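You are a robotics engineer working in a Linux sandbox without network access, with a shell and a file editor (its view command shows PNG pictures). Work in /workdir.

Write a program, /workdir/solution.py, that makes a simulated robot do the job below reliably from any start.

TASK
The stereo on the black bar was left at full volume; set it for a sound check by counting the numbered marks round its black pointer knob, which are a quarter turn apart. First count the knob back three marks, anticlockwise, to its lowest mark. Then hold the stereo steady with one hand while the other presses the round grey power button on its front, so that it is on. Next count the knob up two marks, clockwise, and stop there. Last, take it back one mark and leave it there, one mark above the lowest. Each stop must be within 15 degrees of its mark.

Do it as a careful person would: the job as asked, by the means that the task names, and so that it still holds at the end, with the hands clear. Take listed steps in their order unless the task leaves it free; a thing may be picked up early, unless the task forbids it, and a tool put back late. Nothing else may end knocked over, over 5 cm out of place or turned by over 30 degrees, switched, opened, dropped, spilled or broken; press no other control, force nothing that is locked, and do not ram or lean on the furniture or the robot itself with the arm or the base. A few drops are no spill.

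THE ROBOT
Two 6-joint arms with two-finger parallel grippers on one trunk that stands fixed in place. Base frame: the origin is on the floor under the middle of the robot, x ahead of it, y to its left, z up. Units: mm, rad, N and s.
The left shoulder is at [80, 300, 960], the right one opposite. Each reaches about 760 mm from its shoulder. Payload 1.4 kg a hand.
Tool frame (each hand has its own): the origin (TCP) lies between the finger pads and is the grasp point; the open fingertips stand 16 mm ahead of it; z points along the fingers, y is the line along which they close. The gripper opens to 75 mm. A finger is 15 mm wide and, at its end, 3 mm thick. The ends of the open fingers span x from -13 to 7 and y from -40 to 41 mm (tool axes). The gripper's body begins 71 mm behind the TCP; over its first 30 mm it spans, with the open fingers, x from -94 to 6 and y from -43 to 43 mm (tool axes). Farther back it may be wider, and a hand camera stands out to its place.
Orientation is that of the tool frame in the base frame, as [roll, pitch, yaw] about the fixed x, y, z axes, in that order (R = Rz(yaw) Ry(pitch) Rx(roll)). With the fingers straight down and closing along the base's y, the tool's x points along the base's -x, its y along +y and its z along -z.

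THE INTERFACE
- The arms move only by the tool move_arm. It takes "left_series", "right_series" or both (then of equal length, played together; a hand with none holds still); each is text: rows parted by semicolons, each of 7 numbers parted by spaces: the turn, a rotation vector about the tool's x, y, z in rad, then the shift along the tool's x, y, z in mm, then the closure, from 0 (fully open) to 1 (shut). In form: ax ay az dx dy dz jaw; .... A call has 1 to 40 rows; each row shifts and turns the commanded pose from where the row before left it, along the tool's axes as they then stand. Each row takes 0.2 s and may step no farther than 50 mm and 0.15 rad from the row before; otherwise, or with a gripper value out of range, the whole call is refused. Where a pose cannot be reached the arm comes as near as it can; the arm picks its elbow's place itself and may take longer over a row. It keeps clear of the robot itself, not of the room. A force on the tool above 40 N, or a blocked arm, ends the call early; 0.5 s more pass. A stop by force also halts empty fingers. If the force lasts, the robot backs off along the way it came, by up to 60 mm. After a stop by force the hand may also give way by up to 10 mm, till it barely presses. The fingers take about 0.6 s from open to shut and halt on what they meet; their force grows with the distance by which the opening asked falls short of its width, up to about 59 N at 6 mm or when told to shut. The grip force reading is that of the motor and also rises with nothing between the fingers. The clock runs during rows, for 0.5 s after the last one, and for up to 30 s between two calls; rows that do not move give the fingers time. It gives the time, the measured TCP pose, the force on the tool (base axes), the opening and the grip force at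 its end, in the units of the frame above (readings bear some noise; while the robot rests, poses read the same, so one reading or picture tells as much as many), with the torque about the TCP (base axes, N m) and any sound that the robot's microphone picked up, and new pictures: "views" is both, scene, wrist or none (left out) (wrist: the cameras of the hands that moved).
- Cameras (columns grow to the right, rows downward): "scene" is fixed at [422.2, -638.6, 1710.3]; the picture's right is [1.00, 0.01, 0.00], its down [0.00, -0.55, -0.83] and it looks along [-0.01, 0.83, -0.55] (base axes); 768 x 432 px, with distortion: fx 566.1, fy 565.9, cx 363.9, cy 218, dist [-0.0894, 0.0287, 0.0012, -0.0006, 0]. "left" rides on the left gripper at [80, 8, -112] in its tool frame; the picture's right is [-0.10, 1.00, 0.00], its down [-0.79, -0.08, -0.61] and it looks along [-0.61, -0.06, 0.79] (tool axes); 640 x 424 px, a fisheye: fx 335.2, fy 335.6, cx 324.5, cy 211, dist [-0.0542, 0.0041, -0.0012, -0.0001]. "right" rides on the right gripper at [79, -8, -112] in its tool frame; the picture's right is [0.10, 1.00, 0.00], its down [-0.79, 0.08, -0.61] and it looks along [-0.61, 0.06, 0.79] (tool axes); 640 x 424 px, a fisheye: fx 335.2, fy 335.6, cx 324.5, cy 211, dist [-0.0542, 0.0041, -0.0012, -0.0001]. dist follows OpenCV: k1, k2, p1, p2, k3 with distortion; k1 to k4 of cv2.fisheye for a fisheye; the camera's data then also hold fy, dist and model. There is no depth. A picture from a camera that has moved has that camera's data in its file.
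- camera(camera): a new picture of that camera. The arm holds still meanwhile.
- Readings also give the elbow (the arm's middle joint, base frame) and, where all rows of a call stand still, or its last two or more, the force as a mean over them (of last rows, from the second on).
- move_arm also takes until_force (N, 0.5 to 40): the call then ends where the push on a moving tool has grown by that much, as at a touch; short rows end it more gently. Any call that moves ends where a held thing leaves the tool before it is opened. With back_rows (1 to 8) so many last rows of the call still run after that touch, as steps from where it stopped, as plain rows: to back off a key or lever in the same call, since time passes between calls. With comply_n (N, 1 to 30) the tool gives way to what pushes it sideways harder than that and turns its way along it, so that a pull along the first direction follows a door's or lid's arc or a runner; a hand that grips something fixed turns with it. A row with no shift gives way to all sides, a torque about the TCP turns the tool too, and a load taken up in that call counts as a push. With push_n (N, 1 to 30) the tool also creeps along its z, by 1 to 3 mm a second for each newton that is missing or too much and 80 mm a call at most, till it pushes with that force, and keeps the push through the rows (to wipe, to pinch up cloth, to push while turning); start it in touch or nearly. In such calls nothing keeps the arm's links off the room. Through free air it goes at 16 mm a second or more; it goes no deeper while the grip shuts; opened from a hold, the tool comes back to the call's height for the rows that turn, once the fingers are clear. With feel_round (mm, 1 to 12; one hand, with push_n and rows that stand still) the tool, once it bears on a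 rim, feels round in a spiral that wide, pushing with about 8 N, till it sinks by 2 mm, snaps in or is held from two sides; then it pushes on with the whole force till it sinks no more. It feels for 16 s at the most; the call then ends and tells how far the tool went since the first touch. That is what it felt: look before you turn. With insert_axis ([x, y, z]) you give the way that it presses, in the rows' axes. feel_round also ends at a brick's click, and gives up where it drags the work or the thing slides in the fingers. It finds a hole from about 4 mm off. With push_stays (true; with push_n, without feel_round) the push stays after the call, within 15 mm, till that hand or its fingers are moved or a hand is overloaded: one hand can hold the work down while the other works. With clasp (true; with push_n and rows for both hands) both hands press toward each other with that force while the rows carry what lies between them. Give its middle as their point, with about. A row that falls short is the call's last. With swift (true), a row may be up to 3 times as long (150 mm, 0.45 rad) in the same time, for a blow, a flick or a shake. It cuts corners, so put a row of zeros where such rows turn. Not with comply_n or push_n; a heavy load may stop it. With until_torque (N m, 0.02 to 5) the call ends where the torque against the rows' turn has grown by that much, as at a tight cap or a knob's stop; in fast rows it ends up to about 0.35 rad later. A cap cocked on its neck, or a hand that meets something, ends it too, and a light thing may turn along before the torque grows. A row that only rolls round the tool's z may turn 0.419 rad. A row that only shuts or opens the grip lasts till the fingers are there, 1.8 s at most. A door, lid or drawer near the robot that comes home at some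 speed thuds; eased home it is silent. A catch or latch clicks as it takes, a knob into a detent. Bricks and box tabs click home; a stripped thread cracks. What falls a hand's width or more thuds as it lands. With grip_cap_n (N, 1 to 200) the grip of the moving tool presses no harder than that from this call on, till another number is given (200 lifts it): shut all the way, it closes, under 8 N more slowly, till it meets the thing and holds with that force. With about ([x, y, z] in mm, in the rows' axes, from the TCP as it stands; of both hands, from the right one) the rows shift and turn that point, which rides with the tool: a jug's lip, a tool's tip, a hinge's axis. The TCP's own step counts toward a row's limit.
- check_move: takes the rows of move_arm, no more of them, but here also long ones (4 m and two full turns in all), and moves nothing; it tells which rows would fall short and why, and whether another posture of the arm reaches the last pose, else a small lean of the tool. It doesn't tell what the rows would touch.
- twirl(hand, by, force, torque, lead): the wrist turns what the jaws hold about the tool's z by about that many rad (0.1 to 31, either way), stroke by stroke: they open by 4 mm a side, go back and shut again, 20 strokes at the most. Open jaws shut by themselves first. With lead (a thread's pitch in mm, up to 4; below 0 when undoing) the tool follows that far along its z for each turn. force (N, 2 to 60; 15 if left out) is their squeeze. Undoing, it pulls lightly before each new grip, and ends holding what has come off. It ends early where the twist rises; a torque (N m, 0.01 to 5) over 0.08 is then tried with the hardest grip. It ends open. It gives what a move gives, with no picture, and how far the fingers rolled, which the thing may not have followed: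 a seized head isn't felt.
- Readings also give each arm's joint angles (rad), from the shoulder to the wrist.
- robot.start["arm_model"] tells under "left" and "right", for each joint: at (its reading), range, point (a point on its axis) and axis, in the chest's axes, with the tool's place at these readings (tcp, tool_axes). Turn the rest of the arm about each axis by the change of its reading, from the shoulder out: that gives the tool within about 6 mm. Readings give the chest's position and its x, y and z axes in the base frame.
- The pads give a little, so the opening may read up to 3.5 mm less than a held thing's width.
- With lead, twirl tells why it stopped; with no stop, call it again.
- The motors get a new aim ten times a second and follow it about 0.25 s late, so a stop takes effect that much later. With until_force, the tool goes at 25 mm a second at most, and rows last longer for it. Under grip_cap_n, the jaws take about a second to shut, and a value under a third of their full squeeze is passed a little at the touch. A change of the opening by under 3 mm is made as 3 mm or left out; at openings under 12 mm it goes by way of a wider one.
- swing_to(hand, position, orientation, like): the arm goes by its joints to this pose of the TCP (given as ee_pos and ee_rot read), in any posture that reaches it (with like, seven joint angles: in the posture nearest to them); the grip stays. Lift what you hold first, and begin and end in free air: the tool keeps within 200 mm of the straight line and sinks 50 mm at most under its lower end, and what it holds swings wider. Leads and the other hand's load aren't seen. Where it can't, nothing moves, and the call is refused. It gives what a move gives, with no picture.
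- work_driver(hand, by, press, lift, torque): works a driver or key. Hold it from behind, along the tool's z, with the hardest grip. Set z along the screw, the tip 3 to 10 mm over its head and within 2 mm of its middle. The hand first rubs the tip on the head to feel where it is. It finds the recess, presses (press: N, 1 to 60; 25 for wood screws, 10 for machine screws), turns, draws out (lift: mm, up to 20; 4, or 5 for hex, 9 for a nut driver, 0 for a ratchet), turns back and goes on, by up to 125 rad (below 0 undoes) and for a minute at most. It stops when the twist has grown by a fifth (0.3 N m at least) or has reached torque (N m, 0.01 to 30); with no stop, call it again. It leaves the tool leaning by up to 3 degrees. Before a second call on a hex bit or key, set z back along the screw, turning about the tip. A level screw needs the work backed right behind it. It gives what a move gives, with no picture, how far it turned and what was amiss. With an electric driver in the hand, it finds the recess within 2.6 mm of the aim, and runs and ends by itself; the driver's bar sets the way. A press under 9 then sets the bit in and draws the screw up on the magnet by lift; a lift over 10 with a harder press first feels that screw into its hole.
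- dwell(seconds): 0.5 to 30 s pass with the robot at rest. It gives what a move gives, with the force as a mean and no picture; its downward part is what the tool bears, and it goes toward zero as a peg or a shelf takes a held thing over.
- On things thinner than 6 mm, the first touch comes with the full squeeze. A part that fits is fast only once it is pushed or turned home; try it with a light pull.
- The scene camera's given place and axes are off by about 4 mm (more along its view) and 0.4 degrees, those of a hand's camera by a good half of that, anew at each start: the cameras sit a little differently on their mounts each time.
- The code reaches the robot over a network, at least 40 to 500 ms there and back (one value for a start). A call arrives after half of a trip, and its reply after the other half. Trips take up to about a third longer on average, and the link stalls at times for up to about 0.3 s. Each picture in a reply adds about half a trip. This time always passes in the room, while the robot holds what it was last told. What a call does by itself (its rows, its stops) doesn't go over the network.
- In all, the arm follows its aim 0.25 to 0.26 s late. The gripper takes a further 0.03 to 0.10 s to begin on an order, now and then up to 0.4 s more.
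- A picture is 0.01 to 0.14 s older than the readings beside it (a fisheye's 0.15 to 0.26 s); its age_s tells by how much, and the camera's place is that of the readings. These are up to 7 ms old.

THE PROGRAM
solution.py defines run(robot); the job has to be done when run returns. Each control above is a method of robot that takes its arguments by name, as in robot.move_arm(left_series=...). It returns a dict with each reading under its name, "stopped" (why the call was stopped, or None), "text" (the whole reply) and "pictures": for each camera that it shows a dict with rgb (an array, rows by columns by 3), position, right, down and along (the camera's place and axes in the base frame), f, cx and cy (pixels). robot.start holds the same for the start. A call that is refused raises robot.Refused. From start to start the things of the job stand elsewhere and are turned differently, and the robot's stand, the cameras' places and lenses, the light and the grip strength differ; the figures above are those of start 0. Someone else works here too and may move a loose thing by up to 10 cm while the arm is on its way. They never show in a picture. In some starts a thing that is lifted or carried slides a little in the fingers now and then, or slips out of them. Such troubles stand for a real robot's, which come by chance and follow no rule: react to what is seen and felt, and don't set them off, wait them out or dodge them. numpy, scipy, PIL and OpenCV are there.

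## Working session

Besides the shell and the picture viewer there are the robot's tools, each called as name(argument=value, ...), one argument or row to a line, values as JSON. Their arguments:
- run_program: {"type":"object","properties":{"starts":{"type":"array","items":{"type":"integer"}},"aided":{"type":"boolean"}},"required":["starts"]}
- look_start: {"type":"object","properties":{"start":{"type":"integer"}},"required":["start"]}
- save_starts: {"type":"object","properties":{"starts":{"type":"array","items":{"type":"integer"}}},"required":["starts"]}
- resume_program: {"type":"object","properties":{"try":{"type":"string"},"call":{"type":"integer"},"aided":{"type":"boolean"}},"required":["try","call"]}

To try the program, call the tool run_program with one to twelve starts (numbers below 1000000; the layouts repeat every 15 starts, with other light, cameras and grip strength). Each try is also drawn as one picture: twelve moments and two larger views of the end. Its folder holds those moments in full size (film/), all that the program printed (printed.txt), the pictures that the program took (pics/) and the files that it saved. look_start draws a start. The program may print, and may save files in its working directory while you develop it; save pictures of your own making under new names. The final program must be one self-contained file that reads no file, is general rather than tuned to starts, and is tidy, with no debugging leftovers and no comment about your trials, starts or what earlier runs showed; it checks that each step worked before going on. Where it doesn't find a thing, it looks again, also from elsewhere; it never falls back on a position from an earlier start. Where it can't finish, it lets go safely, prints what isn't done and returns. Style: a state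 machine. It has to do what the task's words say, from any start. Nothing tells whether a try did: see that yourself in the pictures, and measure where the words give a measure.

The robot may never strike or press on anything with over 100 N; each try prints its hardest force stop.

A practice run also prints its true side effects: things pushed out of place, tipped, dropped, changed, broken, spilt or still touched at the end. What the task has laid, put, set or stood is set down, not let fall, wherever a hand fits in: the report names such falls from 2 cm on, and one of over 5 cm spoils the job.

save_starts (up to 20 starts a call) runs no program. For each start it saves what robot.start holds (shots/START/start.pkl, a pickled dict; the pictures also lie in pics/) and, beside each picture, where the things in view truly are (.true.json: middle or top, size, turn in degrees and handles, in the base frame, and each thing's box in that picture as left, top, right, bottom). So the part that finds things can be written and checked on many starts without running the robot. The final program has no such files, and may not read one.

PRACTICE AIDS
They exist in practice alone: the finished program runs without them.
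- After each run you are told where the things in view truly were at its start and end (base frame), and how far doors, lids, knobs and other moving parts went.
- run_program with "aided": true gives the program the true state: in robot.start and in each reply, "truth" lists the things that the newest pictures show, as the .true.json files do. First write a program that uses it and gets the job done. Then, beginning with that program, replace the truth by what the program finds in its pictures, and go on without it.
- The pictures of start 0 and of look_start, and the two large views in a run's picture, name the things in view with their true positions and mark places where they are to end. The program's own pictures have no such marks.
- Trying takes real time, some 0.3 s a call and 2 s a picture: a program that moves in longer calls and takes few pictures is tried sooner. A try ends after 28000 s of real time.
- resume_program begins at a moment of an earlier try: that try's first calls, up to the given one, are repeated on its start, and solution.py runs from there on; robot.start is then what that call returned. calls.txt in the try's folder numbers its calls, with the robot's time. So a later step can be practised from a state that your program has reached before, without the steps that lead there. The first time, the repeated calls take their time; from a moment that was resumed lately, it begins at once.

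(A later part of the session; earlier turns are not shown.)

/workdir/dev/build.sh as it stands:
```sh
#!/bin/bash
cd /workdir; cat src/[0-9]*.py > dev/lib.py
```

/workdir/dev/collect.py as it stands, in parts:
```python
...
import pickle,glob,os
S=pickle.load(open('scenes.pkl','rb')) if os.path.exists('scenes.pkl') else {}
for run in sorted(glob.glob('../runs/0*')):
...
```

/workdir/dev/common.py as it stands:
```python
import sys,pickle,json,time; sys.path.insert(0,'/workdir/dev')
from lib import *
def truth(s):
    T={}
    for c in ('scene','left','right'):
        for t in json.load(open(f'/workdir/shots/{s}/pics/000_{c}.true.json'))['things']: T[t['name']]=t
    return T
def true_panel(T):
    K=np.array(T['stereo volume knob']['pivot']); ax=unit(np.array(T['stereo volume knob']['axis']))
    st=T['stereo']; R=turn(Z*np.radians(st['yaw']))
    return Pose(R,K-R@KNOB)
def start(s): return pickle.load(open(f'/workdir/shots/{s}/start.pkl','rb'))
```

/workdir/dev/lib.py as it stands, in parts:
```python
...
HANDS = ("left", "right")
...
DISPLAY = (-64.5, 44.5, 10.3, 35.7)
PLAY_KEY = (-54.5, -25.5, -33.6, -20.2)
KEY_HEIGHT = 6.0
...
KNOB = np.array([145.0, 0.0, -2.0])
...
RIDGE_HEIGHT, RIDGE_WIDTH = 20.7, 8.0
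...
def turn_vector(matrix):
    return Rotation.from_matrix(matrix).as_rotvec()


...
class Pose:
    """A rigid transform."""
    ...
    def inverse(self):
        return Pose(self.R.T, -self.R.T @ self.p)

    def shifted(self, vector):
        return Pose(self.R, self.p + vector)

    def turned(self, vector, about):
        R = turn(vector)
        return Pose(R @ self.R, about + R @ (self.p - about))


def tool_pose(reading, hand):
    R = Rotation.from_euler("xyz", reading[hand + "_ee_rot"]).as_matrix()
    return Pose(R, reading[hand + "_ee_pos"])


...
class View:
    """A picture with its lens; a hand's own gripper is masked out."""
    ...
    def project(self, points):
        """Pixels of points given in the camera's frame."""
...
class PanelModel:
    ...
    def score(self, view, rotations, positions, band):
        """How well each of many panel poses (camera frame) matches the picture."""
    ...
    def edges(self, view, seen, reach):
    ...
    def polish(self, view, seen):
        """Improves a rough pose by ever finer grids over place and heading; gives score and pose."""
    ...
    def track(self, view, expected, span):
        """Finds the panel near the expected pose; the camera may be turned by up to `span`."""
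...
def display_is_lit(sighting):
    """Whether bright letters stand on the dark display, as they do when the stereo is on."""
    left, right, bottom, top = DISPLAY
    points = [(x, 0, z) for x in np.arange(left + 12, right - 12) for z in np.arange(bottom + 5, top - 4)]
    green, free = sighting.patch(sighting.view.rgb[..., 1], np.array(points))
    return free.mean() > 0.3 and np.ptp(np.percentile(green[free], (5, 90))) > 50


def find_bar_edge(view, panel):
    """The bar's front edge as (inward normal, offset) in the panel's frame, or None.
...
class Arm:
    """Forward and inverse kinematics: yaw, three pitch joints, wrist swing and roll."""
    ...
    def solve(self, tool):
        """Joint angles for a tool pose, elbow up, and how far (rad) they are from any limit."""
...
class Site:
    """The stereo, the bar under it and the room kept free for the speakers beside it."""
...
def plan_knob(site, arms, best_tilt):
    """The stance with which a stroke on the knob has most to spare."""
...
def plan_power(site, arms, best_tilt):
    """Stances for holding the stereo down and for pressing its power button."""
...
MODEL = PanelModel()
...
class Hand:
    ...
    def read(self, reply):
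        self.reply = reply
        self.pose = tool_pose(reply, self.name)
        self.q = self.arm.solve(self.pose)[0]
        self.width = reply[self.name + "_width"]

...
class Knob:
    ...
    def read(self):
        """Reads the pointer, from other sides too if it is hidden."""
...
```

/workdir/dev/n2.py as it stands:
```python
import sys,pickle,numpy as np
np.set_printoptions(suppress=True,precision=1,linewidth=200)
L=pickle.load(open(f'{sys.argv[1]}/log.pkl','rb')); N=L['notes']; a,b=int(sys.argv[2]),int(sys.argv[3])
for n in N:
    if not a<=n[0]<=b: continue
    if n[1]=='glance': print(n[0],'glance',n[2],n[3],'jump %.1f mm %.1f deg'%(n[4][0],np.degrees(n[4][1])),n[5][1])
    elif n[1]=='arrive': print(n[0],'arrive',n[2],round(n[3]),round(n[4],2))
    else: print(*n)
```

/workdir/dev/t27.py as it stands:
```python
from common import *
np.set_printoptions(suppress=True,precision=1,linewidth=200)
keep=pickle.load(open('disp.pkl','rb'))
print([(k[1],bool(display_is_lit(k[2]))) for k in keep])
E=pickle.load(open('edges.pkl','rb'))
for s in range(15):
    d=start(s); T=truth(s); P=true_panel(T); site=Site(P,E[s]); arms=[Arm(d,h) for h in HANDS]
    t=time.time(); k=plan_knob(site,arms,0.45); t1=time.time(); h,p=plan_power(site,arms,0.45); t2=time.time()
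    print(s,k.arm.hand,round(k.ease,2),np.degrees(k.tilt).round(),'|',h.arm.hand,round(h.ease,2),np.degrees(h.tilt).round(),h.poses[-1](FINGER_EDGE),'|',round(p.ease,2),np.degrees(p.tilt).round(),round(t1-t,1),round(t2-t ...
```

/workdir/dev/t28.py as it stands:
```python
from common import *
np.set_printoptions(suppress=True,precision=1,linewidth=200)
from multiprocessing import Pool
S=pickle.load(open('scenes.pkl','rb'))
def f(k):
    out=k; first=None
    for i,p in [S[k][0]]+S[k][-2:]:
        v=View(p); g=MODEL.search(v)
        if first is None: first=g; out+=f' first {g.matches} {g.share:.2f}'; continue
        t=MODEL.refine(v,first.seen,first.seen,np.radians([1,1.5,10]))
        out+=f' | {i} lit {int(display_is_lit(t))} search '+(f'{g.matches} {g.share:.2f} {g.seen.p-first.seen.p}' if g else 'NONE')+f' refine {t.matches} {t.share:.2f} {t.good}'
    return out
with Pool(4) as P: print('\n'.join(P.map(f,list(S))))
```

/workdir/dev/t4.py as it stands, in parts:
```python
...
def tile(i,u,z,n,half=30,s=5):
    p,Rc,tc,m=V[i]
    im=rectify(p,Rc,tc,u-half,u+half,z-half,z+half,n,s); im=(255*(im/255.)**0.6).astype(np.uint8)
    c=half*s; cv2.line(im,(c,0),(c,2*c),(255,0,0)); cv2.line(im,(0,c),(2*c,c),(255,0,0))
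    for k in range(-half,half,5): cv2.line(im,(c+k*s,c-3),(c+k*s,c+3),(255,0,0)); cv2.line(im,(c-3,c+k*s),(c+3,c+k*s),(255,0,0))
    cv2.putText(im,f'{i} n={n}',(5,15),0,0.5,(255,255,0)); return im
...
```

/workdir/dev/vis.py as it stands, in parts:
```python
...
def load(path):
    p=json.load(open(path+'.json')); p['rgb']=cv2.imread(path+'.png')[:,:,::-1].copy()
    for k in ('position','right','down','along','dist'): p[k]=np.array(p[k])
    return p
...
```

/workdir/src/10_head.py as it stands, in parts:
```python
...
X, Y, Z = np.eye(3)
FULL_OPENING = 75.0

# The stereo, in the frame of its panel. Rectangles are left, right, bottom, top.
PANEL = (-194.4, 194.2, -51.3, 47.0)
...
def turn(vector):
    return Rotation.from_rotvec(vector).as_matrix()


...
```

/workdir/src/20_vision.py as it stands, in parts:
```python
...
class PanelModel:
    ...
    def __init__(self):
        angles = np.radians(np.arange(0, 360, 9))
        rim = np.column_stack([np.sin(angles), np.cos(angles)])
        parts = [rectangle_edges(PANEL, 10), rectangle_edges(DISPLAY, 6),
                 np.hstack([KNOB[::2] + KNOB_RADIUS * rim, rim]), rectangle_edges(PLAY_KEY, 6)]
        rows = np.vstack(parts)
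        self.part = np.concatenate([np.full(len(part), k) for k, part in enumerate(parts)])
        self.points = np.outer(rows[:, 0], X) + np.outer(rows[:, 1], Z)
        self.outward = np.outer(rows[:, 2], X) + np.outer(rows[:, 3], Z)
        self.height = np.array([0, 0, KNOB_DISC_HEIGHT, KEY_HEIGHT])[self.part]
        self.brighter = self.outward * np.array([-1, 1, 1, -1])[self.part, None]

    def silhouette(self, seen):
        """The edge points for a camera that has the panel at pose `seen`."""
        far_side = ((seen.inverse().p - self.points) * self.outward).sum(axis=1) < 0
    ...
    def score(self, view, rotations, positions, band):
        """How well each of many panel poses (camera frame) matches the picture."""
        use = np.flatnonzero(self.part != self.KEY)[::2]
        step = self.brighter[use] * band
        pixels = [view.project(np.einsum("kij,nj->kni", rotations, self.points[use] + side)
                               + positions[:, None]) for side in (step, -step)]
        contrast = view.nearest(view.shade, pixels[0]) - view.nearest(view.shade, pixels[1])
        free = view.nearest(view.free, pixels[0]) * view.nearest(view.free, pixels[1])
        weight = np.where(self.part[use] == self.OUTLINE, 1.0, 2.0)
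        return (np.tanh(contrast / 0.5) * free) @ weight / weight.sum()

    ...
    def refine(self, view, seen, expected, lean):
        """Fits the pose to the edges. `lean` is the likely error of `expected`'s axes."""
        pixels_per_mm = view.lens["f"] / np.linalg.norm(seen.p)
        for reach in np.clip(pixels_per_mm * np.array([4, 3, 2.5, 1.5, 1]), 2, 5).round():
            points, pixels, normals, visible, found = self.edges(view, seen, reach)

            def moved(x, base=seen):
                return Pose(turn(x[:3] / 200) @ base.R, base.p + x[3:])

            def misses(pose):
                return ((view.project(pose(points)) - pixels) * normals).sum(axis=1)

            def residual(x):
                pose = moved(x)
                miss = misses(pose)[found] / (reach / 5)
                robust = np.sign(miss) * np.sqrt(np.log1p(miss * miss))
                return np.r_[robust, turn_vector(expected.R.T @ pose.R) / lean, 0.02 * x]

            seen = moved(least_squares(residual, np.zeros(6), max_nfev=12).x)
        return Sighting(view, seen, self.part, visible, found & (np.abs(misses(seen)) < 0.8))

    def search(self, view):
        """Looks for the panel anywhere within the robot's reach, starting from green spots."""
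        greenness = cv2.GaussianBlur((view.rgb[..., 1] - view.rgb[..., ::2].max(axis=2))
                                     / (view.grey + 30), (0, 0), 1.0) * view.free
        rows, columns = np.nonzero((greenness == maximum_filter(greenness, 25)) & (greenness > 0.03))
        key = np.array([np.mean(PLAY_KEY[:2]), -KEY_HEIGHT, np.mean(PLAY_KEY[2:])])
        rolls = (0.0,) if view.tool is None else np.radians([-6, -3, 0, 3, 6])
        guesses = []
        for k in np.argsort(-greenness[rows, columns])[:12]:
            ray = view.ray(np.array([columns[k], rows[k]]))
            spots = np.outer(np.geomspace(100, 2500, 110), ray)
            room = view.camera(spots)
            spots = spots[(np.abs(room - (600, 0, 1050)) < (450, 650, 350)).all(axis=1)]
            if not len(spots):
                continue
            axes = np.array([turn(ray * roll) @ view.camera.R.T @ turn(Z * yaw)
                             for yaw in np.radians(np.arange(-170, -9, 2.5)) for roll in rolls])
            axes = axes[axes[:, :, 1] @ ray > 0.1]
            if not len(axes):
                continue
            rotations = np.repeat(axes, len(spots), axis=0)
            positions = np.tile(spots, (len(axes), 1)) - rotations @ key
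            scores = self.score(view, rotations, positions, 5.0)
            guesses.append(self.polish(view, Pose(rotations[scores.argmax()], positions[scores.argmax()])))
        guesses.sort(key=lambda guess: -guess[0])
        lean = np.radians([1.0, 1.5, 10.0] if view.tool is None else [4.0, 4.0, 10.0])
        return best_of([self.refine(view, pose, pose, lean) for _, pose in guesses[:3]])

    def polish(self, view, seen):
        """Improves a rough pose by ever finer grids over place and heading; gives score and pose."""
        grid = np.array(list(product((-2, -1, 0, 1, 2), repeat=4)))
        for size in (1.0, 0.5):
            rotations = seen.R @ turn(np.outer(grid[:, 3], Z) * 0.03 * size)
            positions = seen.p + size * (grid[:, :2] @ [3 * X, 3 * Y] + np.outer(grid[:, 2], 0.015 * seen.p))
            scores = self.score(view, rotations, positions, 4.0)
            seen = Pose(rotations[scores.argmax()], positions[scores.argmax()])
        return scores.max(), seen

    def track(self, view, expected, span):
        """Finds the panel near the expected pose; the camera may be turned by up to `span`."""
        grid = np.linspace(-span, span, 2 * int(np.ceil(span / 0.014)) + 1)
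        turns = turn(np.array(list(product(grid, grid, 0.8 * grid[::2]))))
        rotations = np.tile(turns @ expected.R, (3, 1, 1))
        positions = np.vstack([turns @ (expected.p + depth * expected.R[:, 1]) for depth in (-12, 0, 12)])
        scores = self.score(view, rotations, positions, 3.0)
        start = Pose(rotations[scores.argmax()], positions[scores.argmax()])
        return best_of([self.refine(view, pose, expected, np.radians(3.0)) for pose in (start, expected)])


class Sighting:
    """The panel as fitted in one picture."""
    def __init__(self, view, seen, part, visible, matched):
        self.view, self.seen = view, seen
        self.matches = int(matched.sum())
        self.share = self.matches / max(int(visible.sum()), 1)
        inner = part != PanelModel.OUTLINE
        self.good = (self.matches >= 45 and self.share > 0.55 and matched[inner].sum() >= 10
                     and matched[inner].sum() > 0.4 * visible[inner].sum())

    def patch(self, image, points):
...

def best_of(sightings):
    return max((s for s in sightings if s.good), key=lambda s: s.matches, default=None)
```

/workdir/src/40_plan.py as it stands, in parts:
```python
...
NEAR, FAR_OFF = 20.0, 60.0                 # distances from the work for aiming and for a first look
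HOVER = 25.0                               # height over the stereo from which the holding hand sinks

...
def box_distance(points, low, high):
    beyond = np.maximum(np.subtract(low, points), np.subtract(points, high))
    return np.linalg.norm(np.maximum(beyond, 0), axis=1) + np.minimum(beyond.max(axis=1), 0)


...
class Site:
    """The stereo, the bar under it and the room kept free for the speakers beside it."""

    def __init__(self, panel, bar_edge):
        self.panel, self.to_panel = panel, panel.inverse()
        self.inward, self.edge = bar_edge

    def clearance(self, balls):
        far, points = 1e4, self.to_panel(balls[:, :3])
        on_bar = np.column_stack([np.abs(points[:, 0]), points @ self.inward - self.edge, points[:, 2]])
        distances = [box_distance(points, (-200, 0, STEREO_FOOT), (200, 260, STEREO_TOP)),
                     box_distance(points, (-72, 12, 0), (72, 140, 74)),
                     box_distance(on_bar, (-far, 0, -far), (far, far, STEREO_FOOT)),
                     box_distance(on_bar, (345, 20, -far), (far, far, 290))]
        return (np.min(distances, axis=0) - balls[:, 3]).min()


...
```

```bash
cd /workdir && python - <<'EOF'
p='src/20_vision.py'; s=open(p).read()
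s=s.replace('''        self.brighter = self.outward * np.array([-1, 1, 1, -1])[self.part, None]
''','''        self.brighter = self.outward * np.array([-1, 1, 1, -1])[self.part, None]
        # Lit letters blur the display's long edges, so these don't count in judging a fit.
        self.telling = (self.part != self.SCREEN) | (np.abs(rows[:, 0] - np.mean(DISPLAY[:2])) > 44)
''')
s=s.replace("use = np.flatnonzero(self.part != self.KEY)[::2]","use = np.flatnonzero(self.telling & (self.part != self.KEY))[::2]")
s=s.replace("return Sighting(view, seen, self.part, visible, found & (np.abs(misses(seen)) < 0.8))",
"matched = found & (np.abs(misses(seen)) < 0.8)\n        return Sighting(view, seen, self.part[self.telling], visible[self.telling], matched[self.telling])")
s=s.replace("maximum_filter(greenness, 25)","maximum_filter(greenness, 11)").replace("[:12]:","[:24]:")
s=s.replace('''    def search(self, view):
        """Looks for the panel anywhere within the robot's reach, starting from green spots."""''','''    def search(self, view, last_place=None):
        """Looks for the panel where it last stood and anywhere within reach, starting from green spots."""''')
s=s.replace('''        return best_of([self.refine(view, pose, pose, lean) for _, pose in guesses[:3]])''','''        poses = [pose for _, pose in guesses[:3]] + ([view.camera.inverse() @ last_place] if last_place else [])
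        return best_of([self.refine(view, pose, pose, lean) for pose in poses])''')
open(p,'w').write(s)
EOF
bash dev/build.sh; cd dev; sed -i 's/Pool(4)/Pool(2)/' t28.py; time python t28.py
```

```text
009_start4 first 174 0.93 | 94 lit 1 search 114 0.61 [ 0.3 -0.1 -0.1] refine 115 0.61 True | 112 lit 1 search 147 0.78 [0.  0.4 1.4] refine 148 0.79 True
010_start16 first 178 0.95 | 5 lit 0 search 178 0.95 [0. 0. 0.] refine 177 0.94 True | 60 lit 1 search 175 0.93 [-4.1 -1.1  2.3] refine 175 0.93 True
010_start21 first 175 0.93 | 5 lit 0 search 175 0.93 [0. 0. 0.] refine 175 0.93 True | 65 lit 1 search 177 0.94 [-0.7 -1.2  1.7] refine 177 0.94 True
012_start101 first 173 0.92 | 130 lit 1 search 168 0.89 [0.2 0.1 0.1] refine 168 0.89 True | 204 lit 1 search 173 0.92 [0.2 0.1 0.3] refine 173 0.92 True
012_start102 first 159 0.85 | 187 lit 1 search 148 0.79 [ 0.9 -0.9 26.4] refine 148 0.79 True | 188 lit 1 search 145 0.77 [ 0.7 -0.3 17.3] refine 145 0.77 True
012_start103 first 171 0.91 | 123 lit 1 search 178 0.95 [-0.1 -0.1 -0.5] refine 178 0.95 True | 192 lit 1 search 173 0.92 [-0.2 -0.1 -0.6] refine 173 0.92 True
012_start104 first 175 0.93 | 129 lit 1 search 176 0.94 [0.1 0.  0.4] refine 176 0.94 True | 202 lit 1 search 168 0.89 [-0.1  0.   0.1] refine 168 0.89 True
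012_start105 first 176 0.94 | 195 lit 1 search 165 0.88 [-0.   0.1  0.4] refine 165 0.88 True | 196 lit 1 search 168 0.89 [0.  0.1 0.3] refine 168 0.89 True
012_start106 first 174 0.93 | 218 lit 1 search 178 0.95 [-0.1  0.  -0.8] refine 178 0.95 True | 219 lit 1 search 178 0.95 [-0.1 -0.  -0.5] refine 178 0.95 True
012_start107 first 178 0.95 | 122 lit 1 search 162 0.86 [0.1 0.2 1.8] refine 162 0.86 True | 190 lit 1 search 175 0.93 [-0.1  0.3  1. ] refine 175 0.93 True
012_start108 first 174 0.93 | 173 lit 0 search 183 0.97 [ 0.1 -0.1  0.9] refine 183 0.97 True | 198 lit 0 search 183 0.97 [ 0.1 -0.1  1. ] refine 183 0.97 True
012_start109 first 177 0.94 | 188 lit 1 search NONE refine 167 0.89 True | 189 lit 1 search NONE refine 172 0.91 True
012_start110 first 176 0.94 | 271 lit 1 search 174 0.93 [-0.8  0.4 -7.1] refine 174 0.93 True | 272 lit 1 search 172 0.91 [-0.6  0.3 -5. ] refine 172 0.91 True
012_start111 first 164 0.87 | 133 lit 1 search 156 0.83 [0.1 0.1 0.6] refine 156 0.83 True | 209 lit 1 search 165 0.88 [0.1 0.1 1. ] refine 165 0.88 True
012_start112 first 145 0.77 | 116 lit 1 search 132 0.70 [-0.3  0.7  4.8] refine 132 0.70 True | 194 lit 1 search 139 0.74 [-0.2  0.5  2.7] refine 139 0.74 True
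real	0m27.421s
user	0m50.830s
sys	0m1.502s
```

```bash
cd /workdir/dev && for s in 12 27 42 57 7 22 37 2 17 32; do python -c "
from common import *
T=truth($s); print($s,T['stereo volume knob']['pivot'],T['stereo']['yaw'],T['stereo power button']['middle'] if 'middle' in T['stereo power button'] else T['stereo power button'])"; done; cat > t29.py <<'EOF'
from common import *
S=pickle.load(open('scenes.pkl','rb'))
ims=[]
for k,j in (('012_start102',0),('012_start102',-1),('012_start112',0),('012_start109',-1)):
    v=View(S[k][j][1]); g=MODEL.search(v,(lambda g:g.view.camera@g.seen)(MODEL.search(View(S[k][0][1]))))
    pts,pix,nor,vis,found=MODEL.edges(v,g.seen,2); pr=v.project(g.seen(pts)); miss=np.abs(((pr-pix)*nor).sum(1))
    c=pr.mean(0).astype(int); x0,y0=max(c[0]-80,0),max(c[1]-90,0)
    im=(255*(S[k][j][1]['rgb'][y0:y0+180,x0:x0+160,::-1]/255.)**0.6).astype(np.uint8); im=cv2.resize(im,None,fx=3,fy=3,interpolation=cv2.INTER_CUBIC)
    for p,f,m in zip(pr,found,miss): cv2.circle(im,tuple(((p-(x0,y0)+.5)*3).astype(int)),1,(0,255,0) if f and m<.8 else (0,0,255),-1)
    ims.append(cv2.resize(im,(480,540))); print(k,j,(v.camera@g.seen)(KNOB).round(1))
cv2.imwrite('m0.png',np.hstack(ims))
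EOF
python t29.py
```

```text
12 [524.0, -196.0, 1095.0] -96.0 {'name': 'stereo power button', 'centre': [553.0, 107.0, 1085.0], 'handles': [[550.0, 108.0, 1085.0]], 'moves': 'slides', 'axis': [0.99, -0.11, 0.0], 'now': -0.0, 'shut_open': [0.0, 3.0], 'box': [608, 367, 621, 385]}
27 [524.0, -196.0, 1095.0] -96.0 {'name': 'stereo power button', 'centre': [553.0, 107.0, 1085.0], 'handles': [[550.0, 108.0, 1085.0]], 'moves': 'slides', 'axis': [0.99, -0.11, 0.0], 'now': -0.0, 'shut_open': [0.0, 3.0], 'box': [606, 367, 620, 384]}
42 [524.0, -196.0, 1095.0] -96.0 {'name': 'stereo power button', 'centre': [553.0, 107.0, 1085.0], 'handles': [[550.0, 108.0, 1085.0]], 'moves': 'slides', 'axis': [0.99, -0.11, 0.0], 'now': -0.0, 'shut_open': [0.0, 3.0], 'box': [607, 370, 621, 388]}
57 [524.0, -196.0, 1095.0] -96.0 {'name': 'stereo power button', 'centre': [553.0, 107.0, 1085.0], 'handles': [[550.0, 108.0, 1085.0]], 'moves': 'slides', 'axis': [0.99, -0.11, 0.0], 'now': -0.0, 'shut_open': [0.0, 3.0], 'box': [608, 367, 621, 384]}
7 [491.0, -107.0, 1095.0] -93.0 {'name': 'stereo power button', 'centre': [504.0, 198.0, 1085.0], 'handles': [[501.0, 198.0, 1085.0]], 'moves': 'slides', 'axis': [1.0, -0.06, 0.0], 'now': -0.0, 'shut_open': [0.0, 3.0], 'box': [649, 335, 661, 353]}
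22 [491.0, -107.0, 1095.0] -93.0 {'name': 'stereo power button', 'centre': [504.0, 198.0, 1085.0], 'handles': [[501.0, 198.0, 1085.0]], 'moves': 'slides', 'axis': [1.0, -0.06, 0.0], 'now': -0.0, 'shut_open': [0.0, 3.0], 'box': [651, 334, 662, 351]}
37 [491.0, -107.0, 1095.0] -93.0 {'name': 'stereo power button', 'centre': [504.0, 198.0, 1085.0], 'handles': [[501.0, 198.0, 1085.0]], 'moves': 'slides', 'axis': [1.0, -0.06, 0.0], 'now': -0.0, 'shut_open': [0.0, 3.0], 'box': [648, 333, 660, 351]}
2 [554.0, -206.0, 1094.0] -89.0 {'name': 'stereo power button', 'centre': [546.0, 98.0, 1080.0], 'handles': [[542.0, 98.0, 1080.0]], 'moves': 'slides', 'axis': [1.0, 0.02, 0.02], 'now': -0.0, 'shut_open': [0.0, 3.0]}
17 [554.0, -206.0, 1094.0] -89.0 {'name': 'stereo power button', 'centre': [546.0, 98.0, 1080.0], 'handles': [[542.0, 98.0, 1080.0]], 'moves': 'slides', 'axis': [1.0, 0.02, 0.02], 'now': -0.0, 'shut_open': [0.0, 3.0]}
32 [554.0, -206.0, 1094.0] -89.0 {'name': 'stereo power button', 'centre': [546.0, 98.0, 1080.0], 'handles': [[542.0, 98.0, 1080.0]], 'moves': 'slides', 'axis': [1.0, 0.02, 0.02], 'now': -0.0, 'shut_open': [0.0, 3.0]}
012_start102 0 [ 523.5 -185.6 1093.9]
012_start102 -1 [ 533.  -172.6 1085.6]
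012_start112 0 [ 490.8 -109.1 1099.6]
012_start109 -1 [ 634.8 -114.4 1091.6]
```

View /workdir/dev/m0.png

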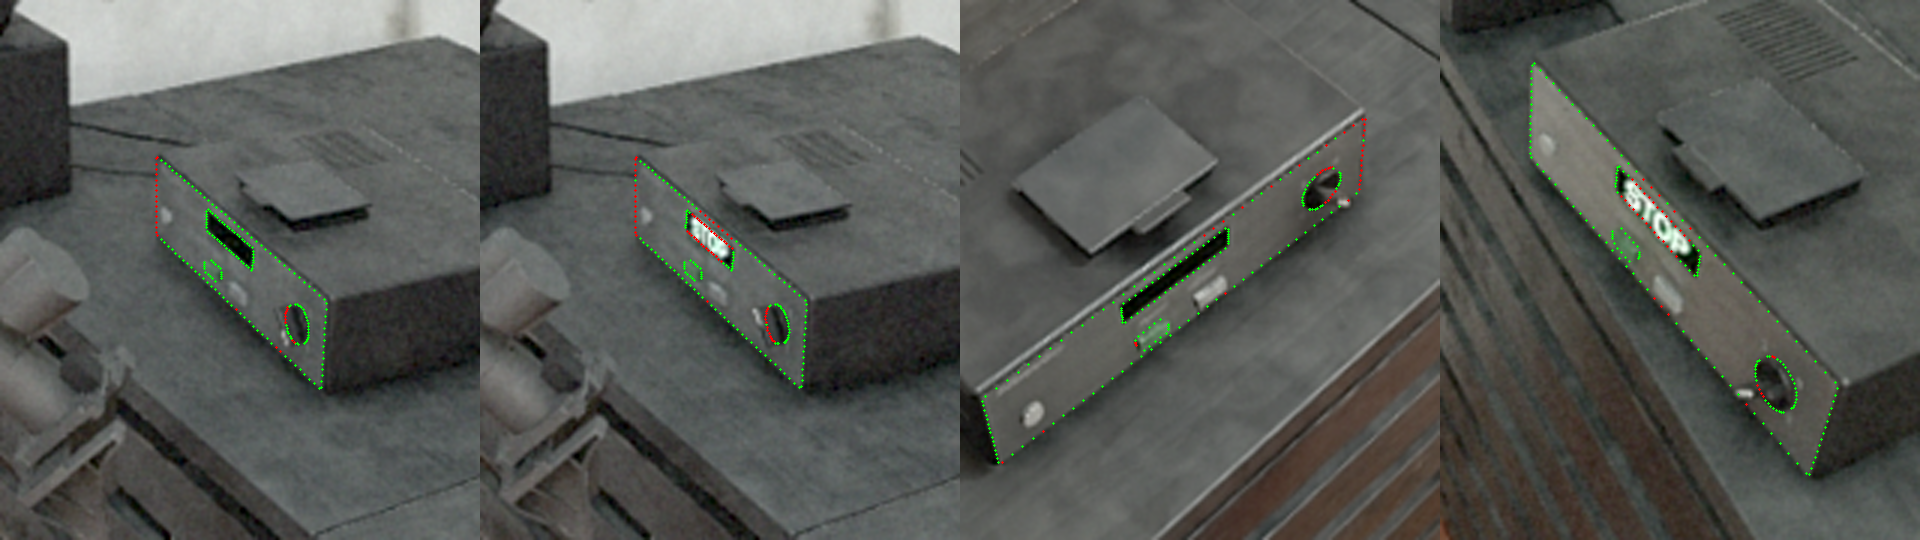

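```bash
cd /workdir/dev && cat > n3.py <<'EOF'
import sys,pickle,numpy as np
np.set_printoptions(suppress=True,precision=1,linewidth=200)
for run in sys.argv[1:]:
    L=pickle.load(open(f'{run}/log.pkl','rb')); N=L['notes']; log=L['calls']
    pt=[('%.0f'%n[3] if n[3] is not None else 'None') for n in N if n[1]=='pointer']
    g=[n for n in N if n[1]=='glance']; ok=[n for n in g if n[3]]
    first=[]; f=False
    for n in N:
        if n[1]=='arrive': f=True
        elif n[1]=='glance' and f: first.append('%.0f'%n[4][0]); f=False
    Fm=max(np.linalg.norm(r[h+'_wrist_force']) for r in log if 'left_wrist_force' in r for h in ('left','right'))
    w=sorted({round(r[h+'_width']) for r in log if r['_kw'].get('grip_cap_n') for h in ('left','right') if h+'_series' in r['_kw']})
    print(run[-3:],' '.join(pt),'| missed',[n[0] for n in g if not n[3]],'min',min(n[3][0] for n in ok),min(n[3][1] for n in ok),'first',','.join(first),'F %.0f'%Fm,w)
EOF
python n3.py ../runs/012_start1*
```

```text
101 136 45 -45 -132 -133 -45 44 44 -45 | missed [] min 51 0.6 first 17,12,10,14 F 18 [0, 8, 40, 62]
102 134 44 -44 -131 -132 -42 44 44 -44 | missed [] min 54 0.82 first 15,26,21,10 F 13 [0, 8, 40, 62]
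103 136 43 -44 -132 -133 -44 43 44 -44 | missed [76] min 82 0.89 first 5,2,9,3 F 13 [0, 8, 40, 62]
104 135 44 -44 -132 -133 -44 44 45 -44 | missed [84] min 81 0.89 first 13,12,14,14 F 13 [0, 8, 40, 62]
105 136 45 -44 -132 -133 -46 44 45 -44 | missed [] min 86 0.79 first 15,7,15,12 F 15 [0, 8, 40, 62, 63]
106 135 44 -44 -133 -133 -44 43 43 -44 | missed [] min 63 0.9 first 19,21,12,16 F 17 [0, 8, 40, 62]
107 135 43 -44 -133 -134 -43 44 44 -44 | missed [] min 54 0.89 first 22,20,9,19 F 14 [0, 8, 40, 62]
108 135 44 -44 -132 | missed [86, 111, 134, 159, 183, 207] min 89 0.88 first 16,19,19,18,19,19,19 F 12 [0, 1, 8, 40, 62]
109 135 45 -44 -131 | missed [86, 132, 133, 145, 146, 156, 157, 167, 168, 179, 180, 192, 193] min 77 0.84 first 22,20,21,0,0,1,2,1,0 F 14 [0, 8, 40, 62]
110 134 44 -44 -131 -133 -43 43 42 -44 | missed [85, 110, 135, 158] min 78 0.88 first 15,22,21,21,20,8,15 F 12 [0, 8, 40, 62]
111 135 45 -44 -133 -133 -42 44 44 -45 | missed [] min 74 0.85 first 9,17,9,9 F 17 [0, 8, 40, 62]
112 136 44 -46 -130 -132 -46 44 43 -45 | missed [] min 49 0.78 first 12,10,10,15 F 11 [0, 8, 40, 62]
```

```bash
cd /workdir/dev && cat > t30.py <<'EOF'
from common import *
import glob
from multiprocessing import Pool
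np.set_printoptions(suppress=True,precision=1,linewidth=200)
def f(run):
    L=pickle.load(open(f'{run}/log.pkl','rb')); log=L['calls']; out=[]; rng=np.random.default_rng(0)
    for n in L['notes']:
        if n[1]!='glance' or not n[3] or n[3][0]>85: continue
        r=log[n[0]-1]; h=n[2]; T=tool_pose(r,h); v=View(r['pictures'][h],T,r[h+'_width'],n[7]); cam=T@v.mount; P=Pose(*n[6])
        E=P.turned(rng.normal(0,0.015,3),T.p).shifted(rng.normal(0,2,3))
        s=MODEL.track(v,cam.inverse()@E,0.05)
        pl=Pose(*n[5]); roll=np.degrees(np.arctan2(-pl.R[2,1]*-1,-pl.R[0,1]))
        d=np.linalg.norm((cam@s.seen).inverse()(T.p)-pl.p) if s else -1
        out.append(f"{n[0]}:{n[3][0]}>{s and s.matches} r{roll:.0f} y{pl.p[1]:.0f} w{r[h+'_width']:.0f} d{d:.1f}")
    return run[-3:]+' '+' | '.join(out[:7])
with Pool(2) as P: print('\n'.join(P.map(f,sys.argv[1:])))
EOF
python t30.py ../runs/012_start1{01,02,06,07,12}; python n2.py ../runs/012_start101 0 300 | awk '/glance/{gsub(/[(,)]/,""); if ($5<0.8) print}'
```

```text
101 51:76>59 r46 y-26 w8 d0.0 | 83:51>None r0 y63 w0 d-1.0 | 193:80>63 r45 y-26 w8 d0.0
102 33:81>81 r-45 y-47 w62 d0.0 | 45:81>81 r-45 y-44 w62 d0.0 | 58:82>82 r-43 y-45 w62 d0.0 | 72:54>None r-0 y58 w0 d-1.0 | 129:85>85 r-42 y-40 w62 d0.0 | 131:83>83 r-43 y-36 w62 d0.0 | 151:85>85 r-42 y-25 w8 d0.0
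106 86:63>54 r-0 y14 w0 d0.0 | 183:78>78 r-44 y-26 w8 d0.0
107 82:54>None r-0 y36 w0 d-1.0 | 169:84>84 r-42 y-46 w62 d0.0
112 14:79>79 r-45 y-40 w62 d0.0 | 29:77>77 r-46 y-44 w62 d0.0 | 59:79>79 r-43 y-46 w62 d0.0 | 73:49>None r1 y62 w0 d-1.0 | 135:82>82 r-43 y-36 w62 d0.0 | 140:75>75 r-43 y-27 w62 d0.0 | 151:79>79 r-47 y-40 w62 d0.0
83 glance right 51 0.6 jump 34.9 mm 1.5 deg [119.1  62.6  97.2]
```

```bash
cd /workdir && python - <<'EOF'
p='src/20_vision.py'; s=open(p).read()
s=s.replace("return best_of([self.refine(view, pose, pose, lean) for pose in poses])","return best_of([self.refine(view, pose, pose, lean) for pose in poses], 0.55)")
s=s.replace("for pose in (start, expected)])","for pose in (start, expected)], 0.7)")
s=s.replace('''        self.good = (self.matches >= 45 and self.share > 0.55 and matched[inner].sum() >= 10
                     and matched[inner].sum() > 0.4 * visible[inner].sum())
''','''        self.plausible = self.matches >= 40 and matched[inner].sum() >= max(10, 0.4 * visible[inner].sum())

    def upright_panel(self):
        """The panel's pose, set upright. A hand's camera is itself tilted, so it is the pivot then."""
        panel = self.view.camera @ self.seen
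        return panel.turned(np.cross(panel.R[:, 2], Z), panel.p if self.view.tool is None else self.view.camera.p)
''')
s=s.replace('''def best_of(sightings):
    return max((s for s in sightings if s.good), key=lambda s: s.matches, default=None)''','''def best_of(sightings, least_share):
    good = [sighting for sighting in sightings if sighting.plausible and sighting.share > least_share]
    return max(good, key=lambda sighting: sighting.matches, default=None)''')
open(p,'w').write(s)
p='src/40_plan.py'; s=open(p).read()
s=s.replace('''                     box_distance(points, (-72, 12, 0), (72, 140, 74)),
''','''                     box_distance(points, (-72, 12, 0), (72, 140, 74)),
                     box_distance(points - KNOB, (-20, -RIDGE_HEIGHT, -20), (20, 0, 20)),
''')
s=s.replace('"""The stereo, the bar under it and','"""The stereo with its tape lid and knob, the bar under it and')
s=s.replace("HOVER = 25.0 ","HOVER = 30.0 ")
open(p,'w').write(s)
EOF
bash dev/build.sh; cd dev; python t27.py | tail -15; cat > t31.py <<'EOF'
from common import *
np.set_printoptions(suppress=True,precision=1,linewidth=200)
for run in sys.argv[1:]:
    L=pickle.load(open(f'{run}/log.pkl','rb')); log=L['calls']; s0=int(run.split('start')[1]); P=true_panel(truth(s0%15))
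    out=run[-3:]; done={}
    for i,r in enumerate(log):
        for h,p in r.get('pictures',{}).items():
            if h=='scene': continue
            T=tool_pose(r,h); a=Arm(L['start'],h)
            if np.abs(a.solve(T)[0]-a.home).max()>0.05 or done.get(h,0)>0: continue
            done[h]=1
            v=View(p,T,r[h+'_width']); t=time.time(); g=MODEL.search(v)
            if not g: out+=f' | {h} none'; continue
            U=g.upright_panel(); e=find_bar_edge(v,U)
            out+=f' | {h} {g.matches} {g.share:.2f} raw {P.inverse()((v.camera@g.seen).p)} level {P.inverse()(U.p)} yaw {np.degrees(turn_vector(P.R.T@U.R)[2]):.1f} edge {e and e[1]}'
    print(out)
EOF
python t31.py ../runs/012_start1{02,05,06,09,10}
```

```text
0 right 1.0 15.0 | left 1.0 35.0 [-150.   70.   54.] | 1.0 10.0 0.1 0.8
1 right 1.0 20.0 | right 1.0 0.0 [150.  30.  54.] | 1.0 15.0 0.1 0.5
2 right 1.0 25.0 | right 1.0 15.0 [150.  70.  54.] | 1.0 15.0 0.1 1.1
3 right 1.0 25.0 | right 1.0 10.0 [150.  50.  54.] | 1.0 15.0 0.1 0.8
4 right 1.0 25.0 | right 1.0 5.0 [150.  50.  54.] | 1.0 15.0 0.1 0.9
5 right 1.0 25.0 | right 1.0 15.0 [150.  70.  54.] | 1.0 15.0 0.1 1.0
6 left 1.0 25.0 | right 1.0 25.0 [150.  70.  54.] | 0.89 0.0 0.1 0.5
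7 right 1.0 12.0 | right 1.0 25.0 [150.  70.  54.] | 1.0 25.0 0.1 1.0
8 left 1.0 25.0 | right 1.0 25.0 [150.  70.  54.] | 0.85 0.0 0.1 0.4
9 right 1.0 2.0 | left 1.0 35.0 [-150.   70.   54.] | 1.0 10.0 0.1 0.6
10 right 1.0 25.0 | right 1.0 25.0 [150.  70.  54.] | 1.0 15.0 0.1 1.1
11 left 1.0 7.0 | right 1.0 25.0 [150.  70.  54.] | 0.72 0.0 0.1 0.5
12 right 1.0 28.0 | right 1.0 25.0 [150.  70.  54.] | 1.0 30.0 0.1 1.0
13 right 1.0 25.0 | right 1.0 25.0 [150.  70.  54.] | 1.0 15.0 0.1 1.1
14 right 1.0 25.0 | right 0.94 25.0 [150.  70.  54.] | 1.0 15.0 0.1 1.1
102 | left 118 0.78 raw [ 2.2  6.5 -3.7] level [ 2.1  7.9 45.2] yaw -0.2 edge -308.0
105 | left 107 0.64 raw [  8.  -17.  -20.6] level [ 10.2 -18.7  -4. ] yaw -3.2 edge -28.0
106 | left 125 0.86 raw [  4.3  -4.7 -25.3] level [ 5.1 -2.2 17. ] yaw 0.0 edge -226.0
109 | left 127 0.74 raw [ -8.8   4.7 -62.1] level [ -7.9  10.6 -18.2] yaw 0.6 edge -176.0
110 | left 171 0.92 raw [11.6 -4.  -7.9] level [12.5 -4.   2.4] yaw -2.4 edge -78.0
```

```bash
cd /workdir/dev; cat > t32.py <<'EOF'
from common import *
E=pickle.load(open('edges.pkl','rb'))
for s in range(15):
    d=start(s); T=truth(s); P=true_panel(T); arms=[Arm(d,h) for h in HANDS]; out=f'{s} {E[s][1]}'
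    for depth in (220,150):
        site=Site(P,(Y,-depth))
        try: k=plan_knob(site,arms,0.45); out+=f' | knob {k.ease:.2f} {np.degrees(k.tilt):.0f}'
        except Failed: out+=' | knob no'
        try: h,p=plan_power(site,arms,0.45); out+=f' power {h.ease:.2f} {p.ease:.2f}'
        except Failed: out+=' power no'
    print(out)
EOF
python t32.py
```

```text
0 16.0 | knob 0.17 20 power no | knob 0.39 20 power 0.76 0.16
1 -18.0 | knob 0.53 25 power 0.78 1.00 | knob 0.63 22 power 0.78 1.00
2 28.0 | knob 1.00 30 power 1.00 1.00 | knob 1.00 28 power 1.00 1.00
3 4.0 | knob 1.00 30 power 1.00 1.00 | knob 1.00 28 power 1.00 1.00
4 -34.0 | knob 1.00 30 power 1.00 1.00 | knob 1.00 28 power 1.00 1.00
5 -6.0 | knob 1.00 30 power 1.00 1.00 | knob 1.00 28 power 1.00 1.00
6 -4.0 | knob 0.75 28 power no | knob 0.86 25 power no
7 -120.0 | knob 0.63 25 power 1.00 1.00 | knob 0.63 25 power 1.00 1.00
8 -10.0 | knob 0.68 25 power no | knob 0.88 25 power no
9 10.0 | knob no power no | knob no power no
10 12.0 | knob 1.00 30 power 1.00 1.00 | knob 1.00 28 power 1.00 1.00
11 -16.0 | knob no power no | knob no power no
12 -164.0 | knob 1.00 30 power 1.00 1.00 | knob 1.00 28 power 1.00 1.00
13 0.0 | knob 1.00 30 power 1.00 1.00 | knob 1.00 28 power 1.00 1.00
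14 6.0 | knob 1.00 30 power 0.94 0.88 | knob 1.00 28 power 0.94 1.00
```

```bash
cd /workdir/dev; cat > t33.py <<'EOF'
from common import *
from multiprocessing import Pool
S=pickle.load(open('scenes.pkl','rb'))
items=[(f's{s}',s,start(s)['pictures']['scene']) for s in range(60)]+[(k[-3:]+n,int(k.split('start')[1]),S[k][j][1]) for k in S if k>='012' for n,j in (('a',0),('b',-1))]
key=np.array([np.mean(PLAY_KEY[:2]),-KEY_HEIGHT,np.mean(PLAY_KEY[2:])])
def rank(g,px,size):
    rows,cols=np.nonzero((g==maximum_filter(g,size))&(g>0)); o=np.argsort(-g[rows,cols]); d=np.hypot(cols[o]-px[0],rows[o]-px[1]); k=np.flatnonzero(d<9)
    return (int(k[0]),round(float(g[rows[o[k[0]]],cols[o[k[0]]]]),3)) if len(k) else (999,0)
R=[]
for name,s,p in items:
    v=View(p); P=true_panel(truth(s%15)); px=v.project(v.camera.inverse()(P(key)))
    g=cv2.GaussianBlur((v.rgb[...,1]-v.rgb[...,::2].max(axis=2))/(v.grey+30),(0,0),1.0)*v.free
    e=v.green/(v.grey+30); g2=(cv2.GaussianBlur(e,(0,0),2.0)-cv2.GaussianBlur(e,(0,0),8))*v.free
    e=(v.rgb[...,1]-v.rgb[...,::2].max(axis=2))/(v.grey+30); g3=(cv2.GaussianBlur(e,(0,0),1.5)-cv2.GaussianBlur(e,(0,0),6))*v.free
    R.append((name,rank(g,px,11),rank(g2,px,11),rank(g3,px,11)))
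for j in (1,2,3): print([(r[0],r[j]) for r in sorted(R,key=lambda r:-r[j][0])[:8]], sorted(r[j][1] for r in R)[:5])
EOF
python t33.py
```

```text
[('102b', (5, 0.218)), ('102a', (4, 0.204)), ('s20', (3, 0.272)), ('101b', (3, 0.284)), ('s0', (2, 0.299)), ('s3', (2, 0.163)), ('s14', (2, 0.255)), ('s22', (2, 0.182))] [0.163, 0.179, 0.182, 0.185, 0.192]
[('s3', (3, 0.41)), ('s49', (3, 0.481)), ('102b', (3, 0.338)), ('107a', (3, 0.486)), ('107b', (3, 0.476)), ('s20', (2, 0.532)), ('s28', (2, 0.545)), ('s9', (1, 0.558))] [0.338, 0.364, 0.41, 0.415, 0.423]
[('s56', (999, 0)), ('s52', (15, 0.142)), ('s7', (14, 0.144)), ('s22', (12, 0.134)), ('s27', (12, 0.168)), ('s3', (8, 0.161)), ('112b', (8, 0.152)), ('s37', (6, 0.156))] [0, 0.131, 0.134, 0.134, 0.141]
```

```bash
cd /workdir/dev; cat > t34.py <<'EOF'
from common import *
np.set_printoptions(suppress=True,precision=2,linewidth=200)
S=pickle.load(open('scenes.pkl','rb'))
key=np.array([np.mean(PLAY_KEY[:2]),-KEY_HEIGHT,np.mean(PLAY_KEY[2:])])
k='012_start109'; g0=MODEL.search(View(S[k][0][1])); v=View(S[k][-1][1]); px=v.project(g0.seen(key)); print(px)
g=cv2.GaussianBlur((v.rgb[...,1]-v.rgb[...,::2].max(axis=2))/(v.grey+30),(0,0),1.0)*v.free
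rows,cols=np.nonzero((g==maximum_filter(g,11))&(g>0.03)); o=np.argsort(-g[rows,cols])[:10]
print([(int(cols[i]),int(rows[i]),round(float(g[rows[i],cols[i]]),2)) for i in o])
x,y=px.astype(int); print(g[y-8:y+9:2,x-8:x+9:2])
print('true score',MODEL.score(v,g0.seen.R[None],g0.seen.p[None],5.0),MODEL.polish(v,g0.seen)[0])
_p=MODEL.polish
def pol(view,seen):
    r=_p(view,seen); print(round(r[0],2),v.project(seen(key)),r[1].p-g0.seen.p,np.degrees(turn_vector(g0.seen.R.T@r[1].R))); return r
MODEL.polish=pol; MODEL.search(v)
EOF
python t34.py
```

```text
[409.36 175.81]
[(411, 176, 0.31), (664, 127, 0.27), (650, 145, 0.27), (660, 116, 0.26), (642, 139, 0.26), (655, 131, 0.26), (642, 147, 0.26), (651, 154, 0.26), (665, 105, 0.26), (633, 148, 0.25)]
[[-0.01 -0.02 -0.02 -0.01  0.01  0.02  0.05  0.12  0.16]
 [-0.01 -0.02  0.    0.05  0.07  0.05  0.03  0.05  0.11]
 [-0.   -0.01  0.04  0.15  0.19  0.12  0.05  0.03  0.06]
 [ 0.03  0.01  0.07  0.21  0.29  0.23  0.13  0.05  0.03]
 [ 0.06  0.05  0.06  0.19  0.3   0.3   0.23  0.11  0.04]
 [ 0.05  0.07  0.06  0.11  0.23  0.31  0.28  0.15  0.05]
 [ 0.04  0.06  0.05  0.06  0.14  0.24  0.24  0.12  0.02]
 [ 0.04  0.05  0.04  0.05  0.09  0.13  0.12  0.05 -0.  ]
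 [ 0.05  0.05  0.05  0.04  0.05  0.05  0.04  0.   -0.02]]
true score [0.79] 0.7450960224558567
0.42 [411. 176.] [ -21.62   27.42 -243.18] [-0.56 -0.31  0.44]
0.12 [664. 127.] [ 476.42 -113.8  -183.44] [-0.67  0.01 59.51]
0.12 [650. 145.] [ 272.9     4.02 -424.08] [ -0.41  -0.51 -43.77]
0.08 [660. 116.] [ 289.14  -45.64 -405.85] [ -0.37  -0.55 -52.92]
0.2 [642. 139.] [ 393.38  -67.15 -253.9 ] [-0.68  0.03 63.02]
0.17 [655. 131.] [ 346.91  -65.16 -339.15] [-0.68  0.05 67.86]
0.2 [642. 147.] [ 358.19  -56.82 -302.66] [-0.68  0.04 66.15]
0.12 [651. 154.] [ 391.6    -8.33 -260.93] [ -0.47  -0.44 -27.84]
0.2 [665. 105.] [ 409.33 -106.89 -230.42] [ -0.34  -0.58 -61.2 ]
0.2 [633. 148.] [ 319.68  -13.32 -318.75] [ -0.48  -0.43 -24.56]
0.1 [673. 118.] [ 349.77  -53.46 -362.61] [ -0.41  -0.52 -45.42]
0.27 [416. 165.] [ -18.04    8.3  -333.2 ] [-0.6  -0.23 17.16]
0.32 [432. 177.] [  23.93   20.88 -287.04] [-0.65 -0.1  41.38]
0.29 [424. 170.] [  -4.91   15.74 -241.82] [-0.54 -0.35 -7.21]
0.31 [410. 158.] [ -51.8    15.48 -367.83] [-0.56 -0.32 -1.9 ]
0.22 [440. 166.] [  42.85    2.02 -254.54] [-0.63 -0.17 27.94]
0.25 [532. 229.] [ 226.21  108.   -180.06] [-0.6  -0.24 14.51]
0.3 [376. 192.] [ -71.05   18.51 -233.63] [-0.68  0.1  74.66]
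0.15 [427.  84.] [ 127.95 -385.6   511.06] [-0.58 -0.27  8.8 ]
0.3 [629. 366.] [ 311.39  300.   -341.63] [-0.68  0.04 65.52]
0.25 [614.  84.] [ 252.54 -109.53 -356.29] [ -0.39  -0.54 -49.56]
0.22 [533.  93.] [ 160.82  -97.99 -336.21] [-0.56 -0.32 -0.42]
0.19 [471.  75.] [ 142.19 -233.99  -72.62] [-0.67 -0.02 55.44]
0.24 [562. 321.] [ 210.41  240.62 -339.64] [-0.64 -0.13 36.22]
```

```bash
cd /workdir && python - <<'EOF'
p='src/20_vision.py'; s=open(p).read()
a=s.index("    def search(self"); b=s.index("    def polish(self")
s=s[:a]+'''    def search(self, view, last_place=None):
        """Looks for the panel anywhere within reach, taking each green spot for its key."""
        greenness = cv2.GaussianBlur((view.rgb[..., 1] - view.rgb[..., ::2].max(axis=2))
                                     / (view.grey + 30), (0, 0), 1.0) * view.free
        rows, columns = np.nonzero((greenness == maximum_filter(greenness, 11)) & (greenness > 0.03))
        guesses = [guess for k in np.argsort(-greenness[rows, columns])[:12]
                   for guess in self.guesses(view, np.array([columns[k], rows[k]]))]
        for count in (12, 3):
            guesses = [self.polish(view, pose) for _, pose in sorted(guesses, key=lambda g: -g[0])[:count]]
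        poses = [pose for _, pose in guesses] + ([view.camera.inverse() @ last_place] if last_place else [])
        lean = np.radians([1.0, 1.5, 10.0] if view.tool is None else [4.0, 4.0, 10.0])
        return best_of([self.refine(view, pose, pose, lean) for pose in poses], 0.55)

    def guesses(self, view, pixel):
        """Scores and poses of the upright panels that best fit with the green key near a pixel."""
        key = np.array([np.mean(PLAY_KEY[:2]), -KEY_HEIGHT, np.mean(PLAY_KEY[2:])])
        rolls = (0.0,) if view.tool is None else np.radians([-6, -3, 0, 3, 6])
        headings = turn(np.outer(np.radians(np.arange(-170, -9, 2.5)), Z))
        for offset in ((0, 0), (2, 0), (-2, 0), (0, 2), (0, -2)):
            ray = view.ray(pixel + offset)
            spots = np.outer(np.geomspace(100, 2500, 110), ray)
            spots = spots[(np.abs(view.camera(spots) - WORKSPACE_MIDDLE) < WORKSPACE_HALF).all(axis=1)]
            axes = np.vstack([turn(ray * roll) @ view.camera.R.T @ headings for roll in rolls])
            axes = axes[axes[:, :, 1] @ ray > 0.1]
            if len(spots) and len(axes):
                rotations = np.repeat(axes, len(spots), axis=0)
                positions = np.tile(spots, (len(axes), 1)) - rotations @ key
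                scores = self.score(view, rotations, positions, 5.0)
                yield scores.max(), Pose(rotations[scores.argmax()], positions[scores.argmax()])

'''+s[b:]
open(p,'w').write(s)
p='src/10_head.py'; s=open(p).read()
s=s.replace("FULL_OPENING = 75.0\n","FULL_OPENING = 75.0\nWORKSPACE_MIDDLE, WORKSPACE_HALF = (600, 0, 1050), (450, 650, 350)\n")
open(p,'w').write(s)
EOF
bash dev/build.sh; cd dev; cat > t35.py <<'EOF'
from common import *
from multiprocessing import Pool
np.set_printoptions(suppress=True,precision=1,linewidth=200)
S=pickle.load(open('scenes.pkl','rb'))
items=[(f's{s}',s,start(s)['pictures']['scene']) for s in range(60)]+[(k[-3:]+n,int(k.split('start')[1]),S[k][j][1]) for k in S if k>='012' for n,j in (('a',0),('b',-1))]
def f(it):
    name,s,p=it; v=View(p); P=true_panel(truth(s%15)); t=time.time(); g=MODEL.search(v); t=time.time()-t
    return (name,t)+((np.linalg.norm(g.upright_panel().p-P.p),g.share,bool(display_is_lit(g))) if g else (999,0,None))
with Pool(2) as P: R=P.map(f,items)
print('time',np.mean([r[1] for r in R]))
print([(r[0],round(r[2]),round(r[3],2)) for r in sorted(R,key=lambda r:-r[2])[:14]])
print('lit',[r[0] for r in R if r[4]])
EOF
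python t35.py; python t31.py ../runs/012_start1{02,05,06,09,10}
```

```text
time 1.7006901445842924
[('s57', 33, 0.74), ('102b', 25, 0.77), ('s48', 21, 0.9), ('s19', 19, 0.94), ('s53', 19, 0.91), ('s43', 18, 0.92), ('108b', 16, 0.97), ('108a', 16, 0.93), ('s46', 15, 0.93), ('s35', 14, 0.86), ('109a', 13, 0.94), ('110b', 13, 0.91), ('s5', 13, 0.9), ('s20', 13, 0.79)]
lit ['101b', '102b', '103b', '104b', '105b', '106b', '107b', '109b', '110b', '111b', '112b']
102 | left 118 0.78 raw [ 2.2  6.5 -3.7] level [ 2.1  7.9 45.2] yaw -0.2 edge -308.0
105 | left 108 0.64 raw [  7.9 -17.  -20.6] level [ 10.1 -18.7  -4. ] yaw -3.2 edge -28.0
106 | left 125 0.86 raw [  4.3  -4.8 -25.3] level [ 5.1 -2.3 17.1] yaw 0.0 edge -226.0
109 | left 128 0.75 raw [ -8.8   4.7 -62.1] level [ -7.9  10.6 -18.6] yaw 0.6 edge -174.0
110 | left 171 0.92 raw [11.6 -4.  -7.9] level [12.5 -4.   2.4] yaw -2.4 edge -78.0
```

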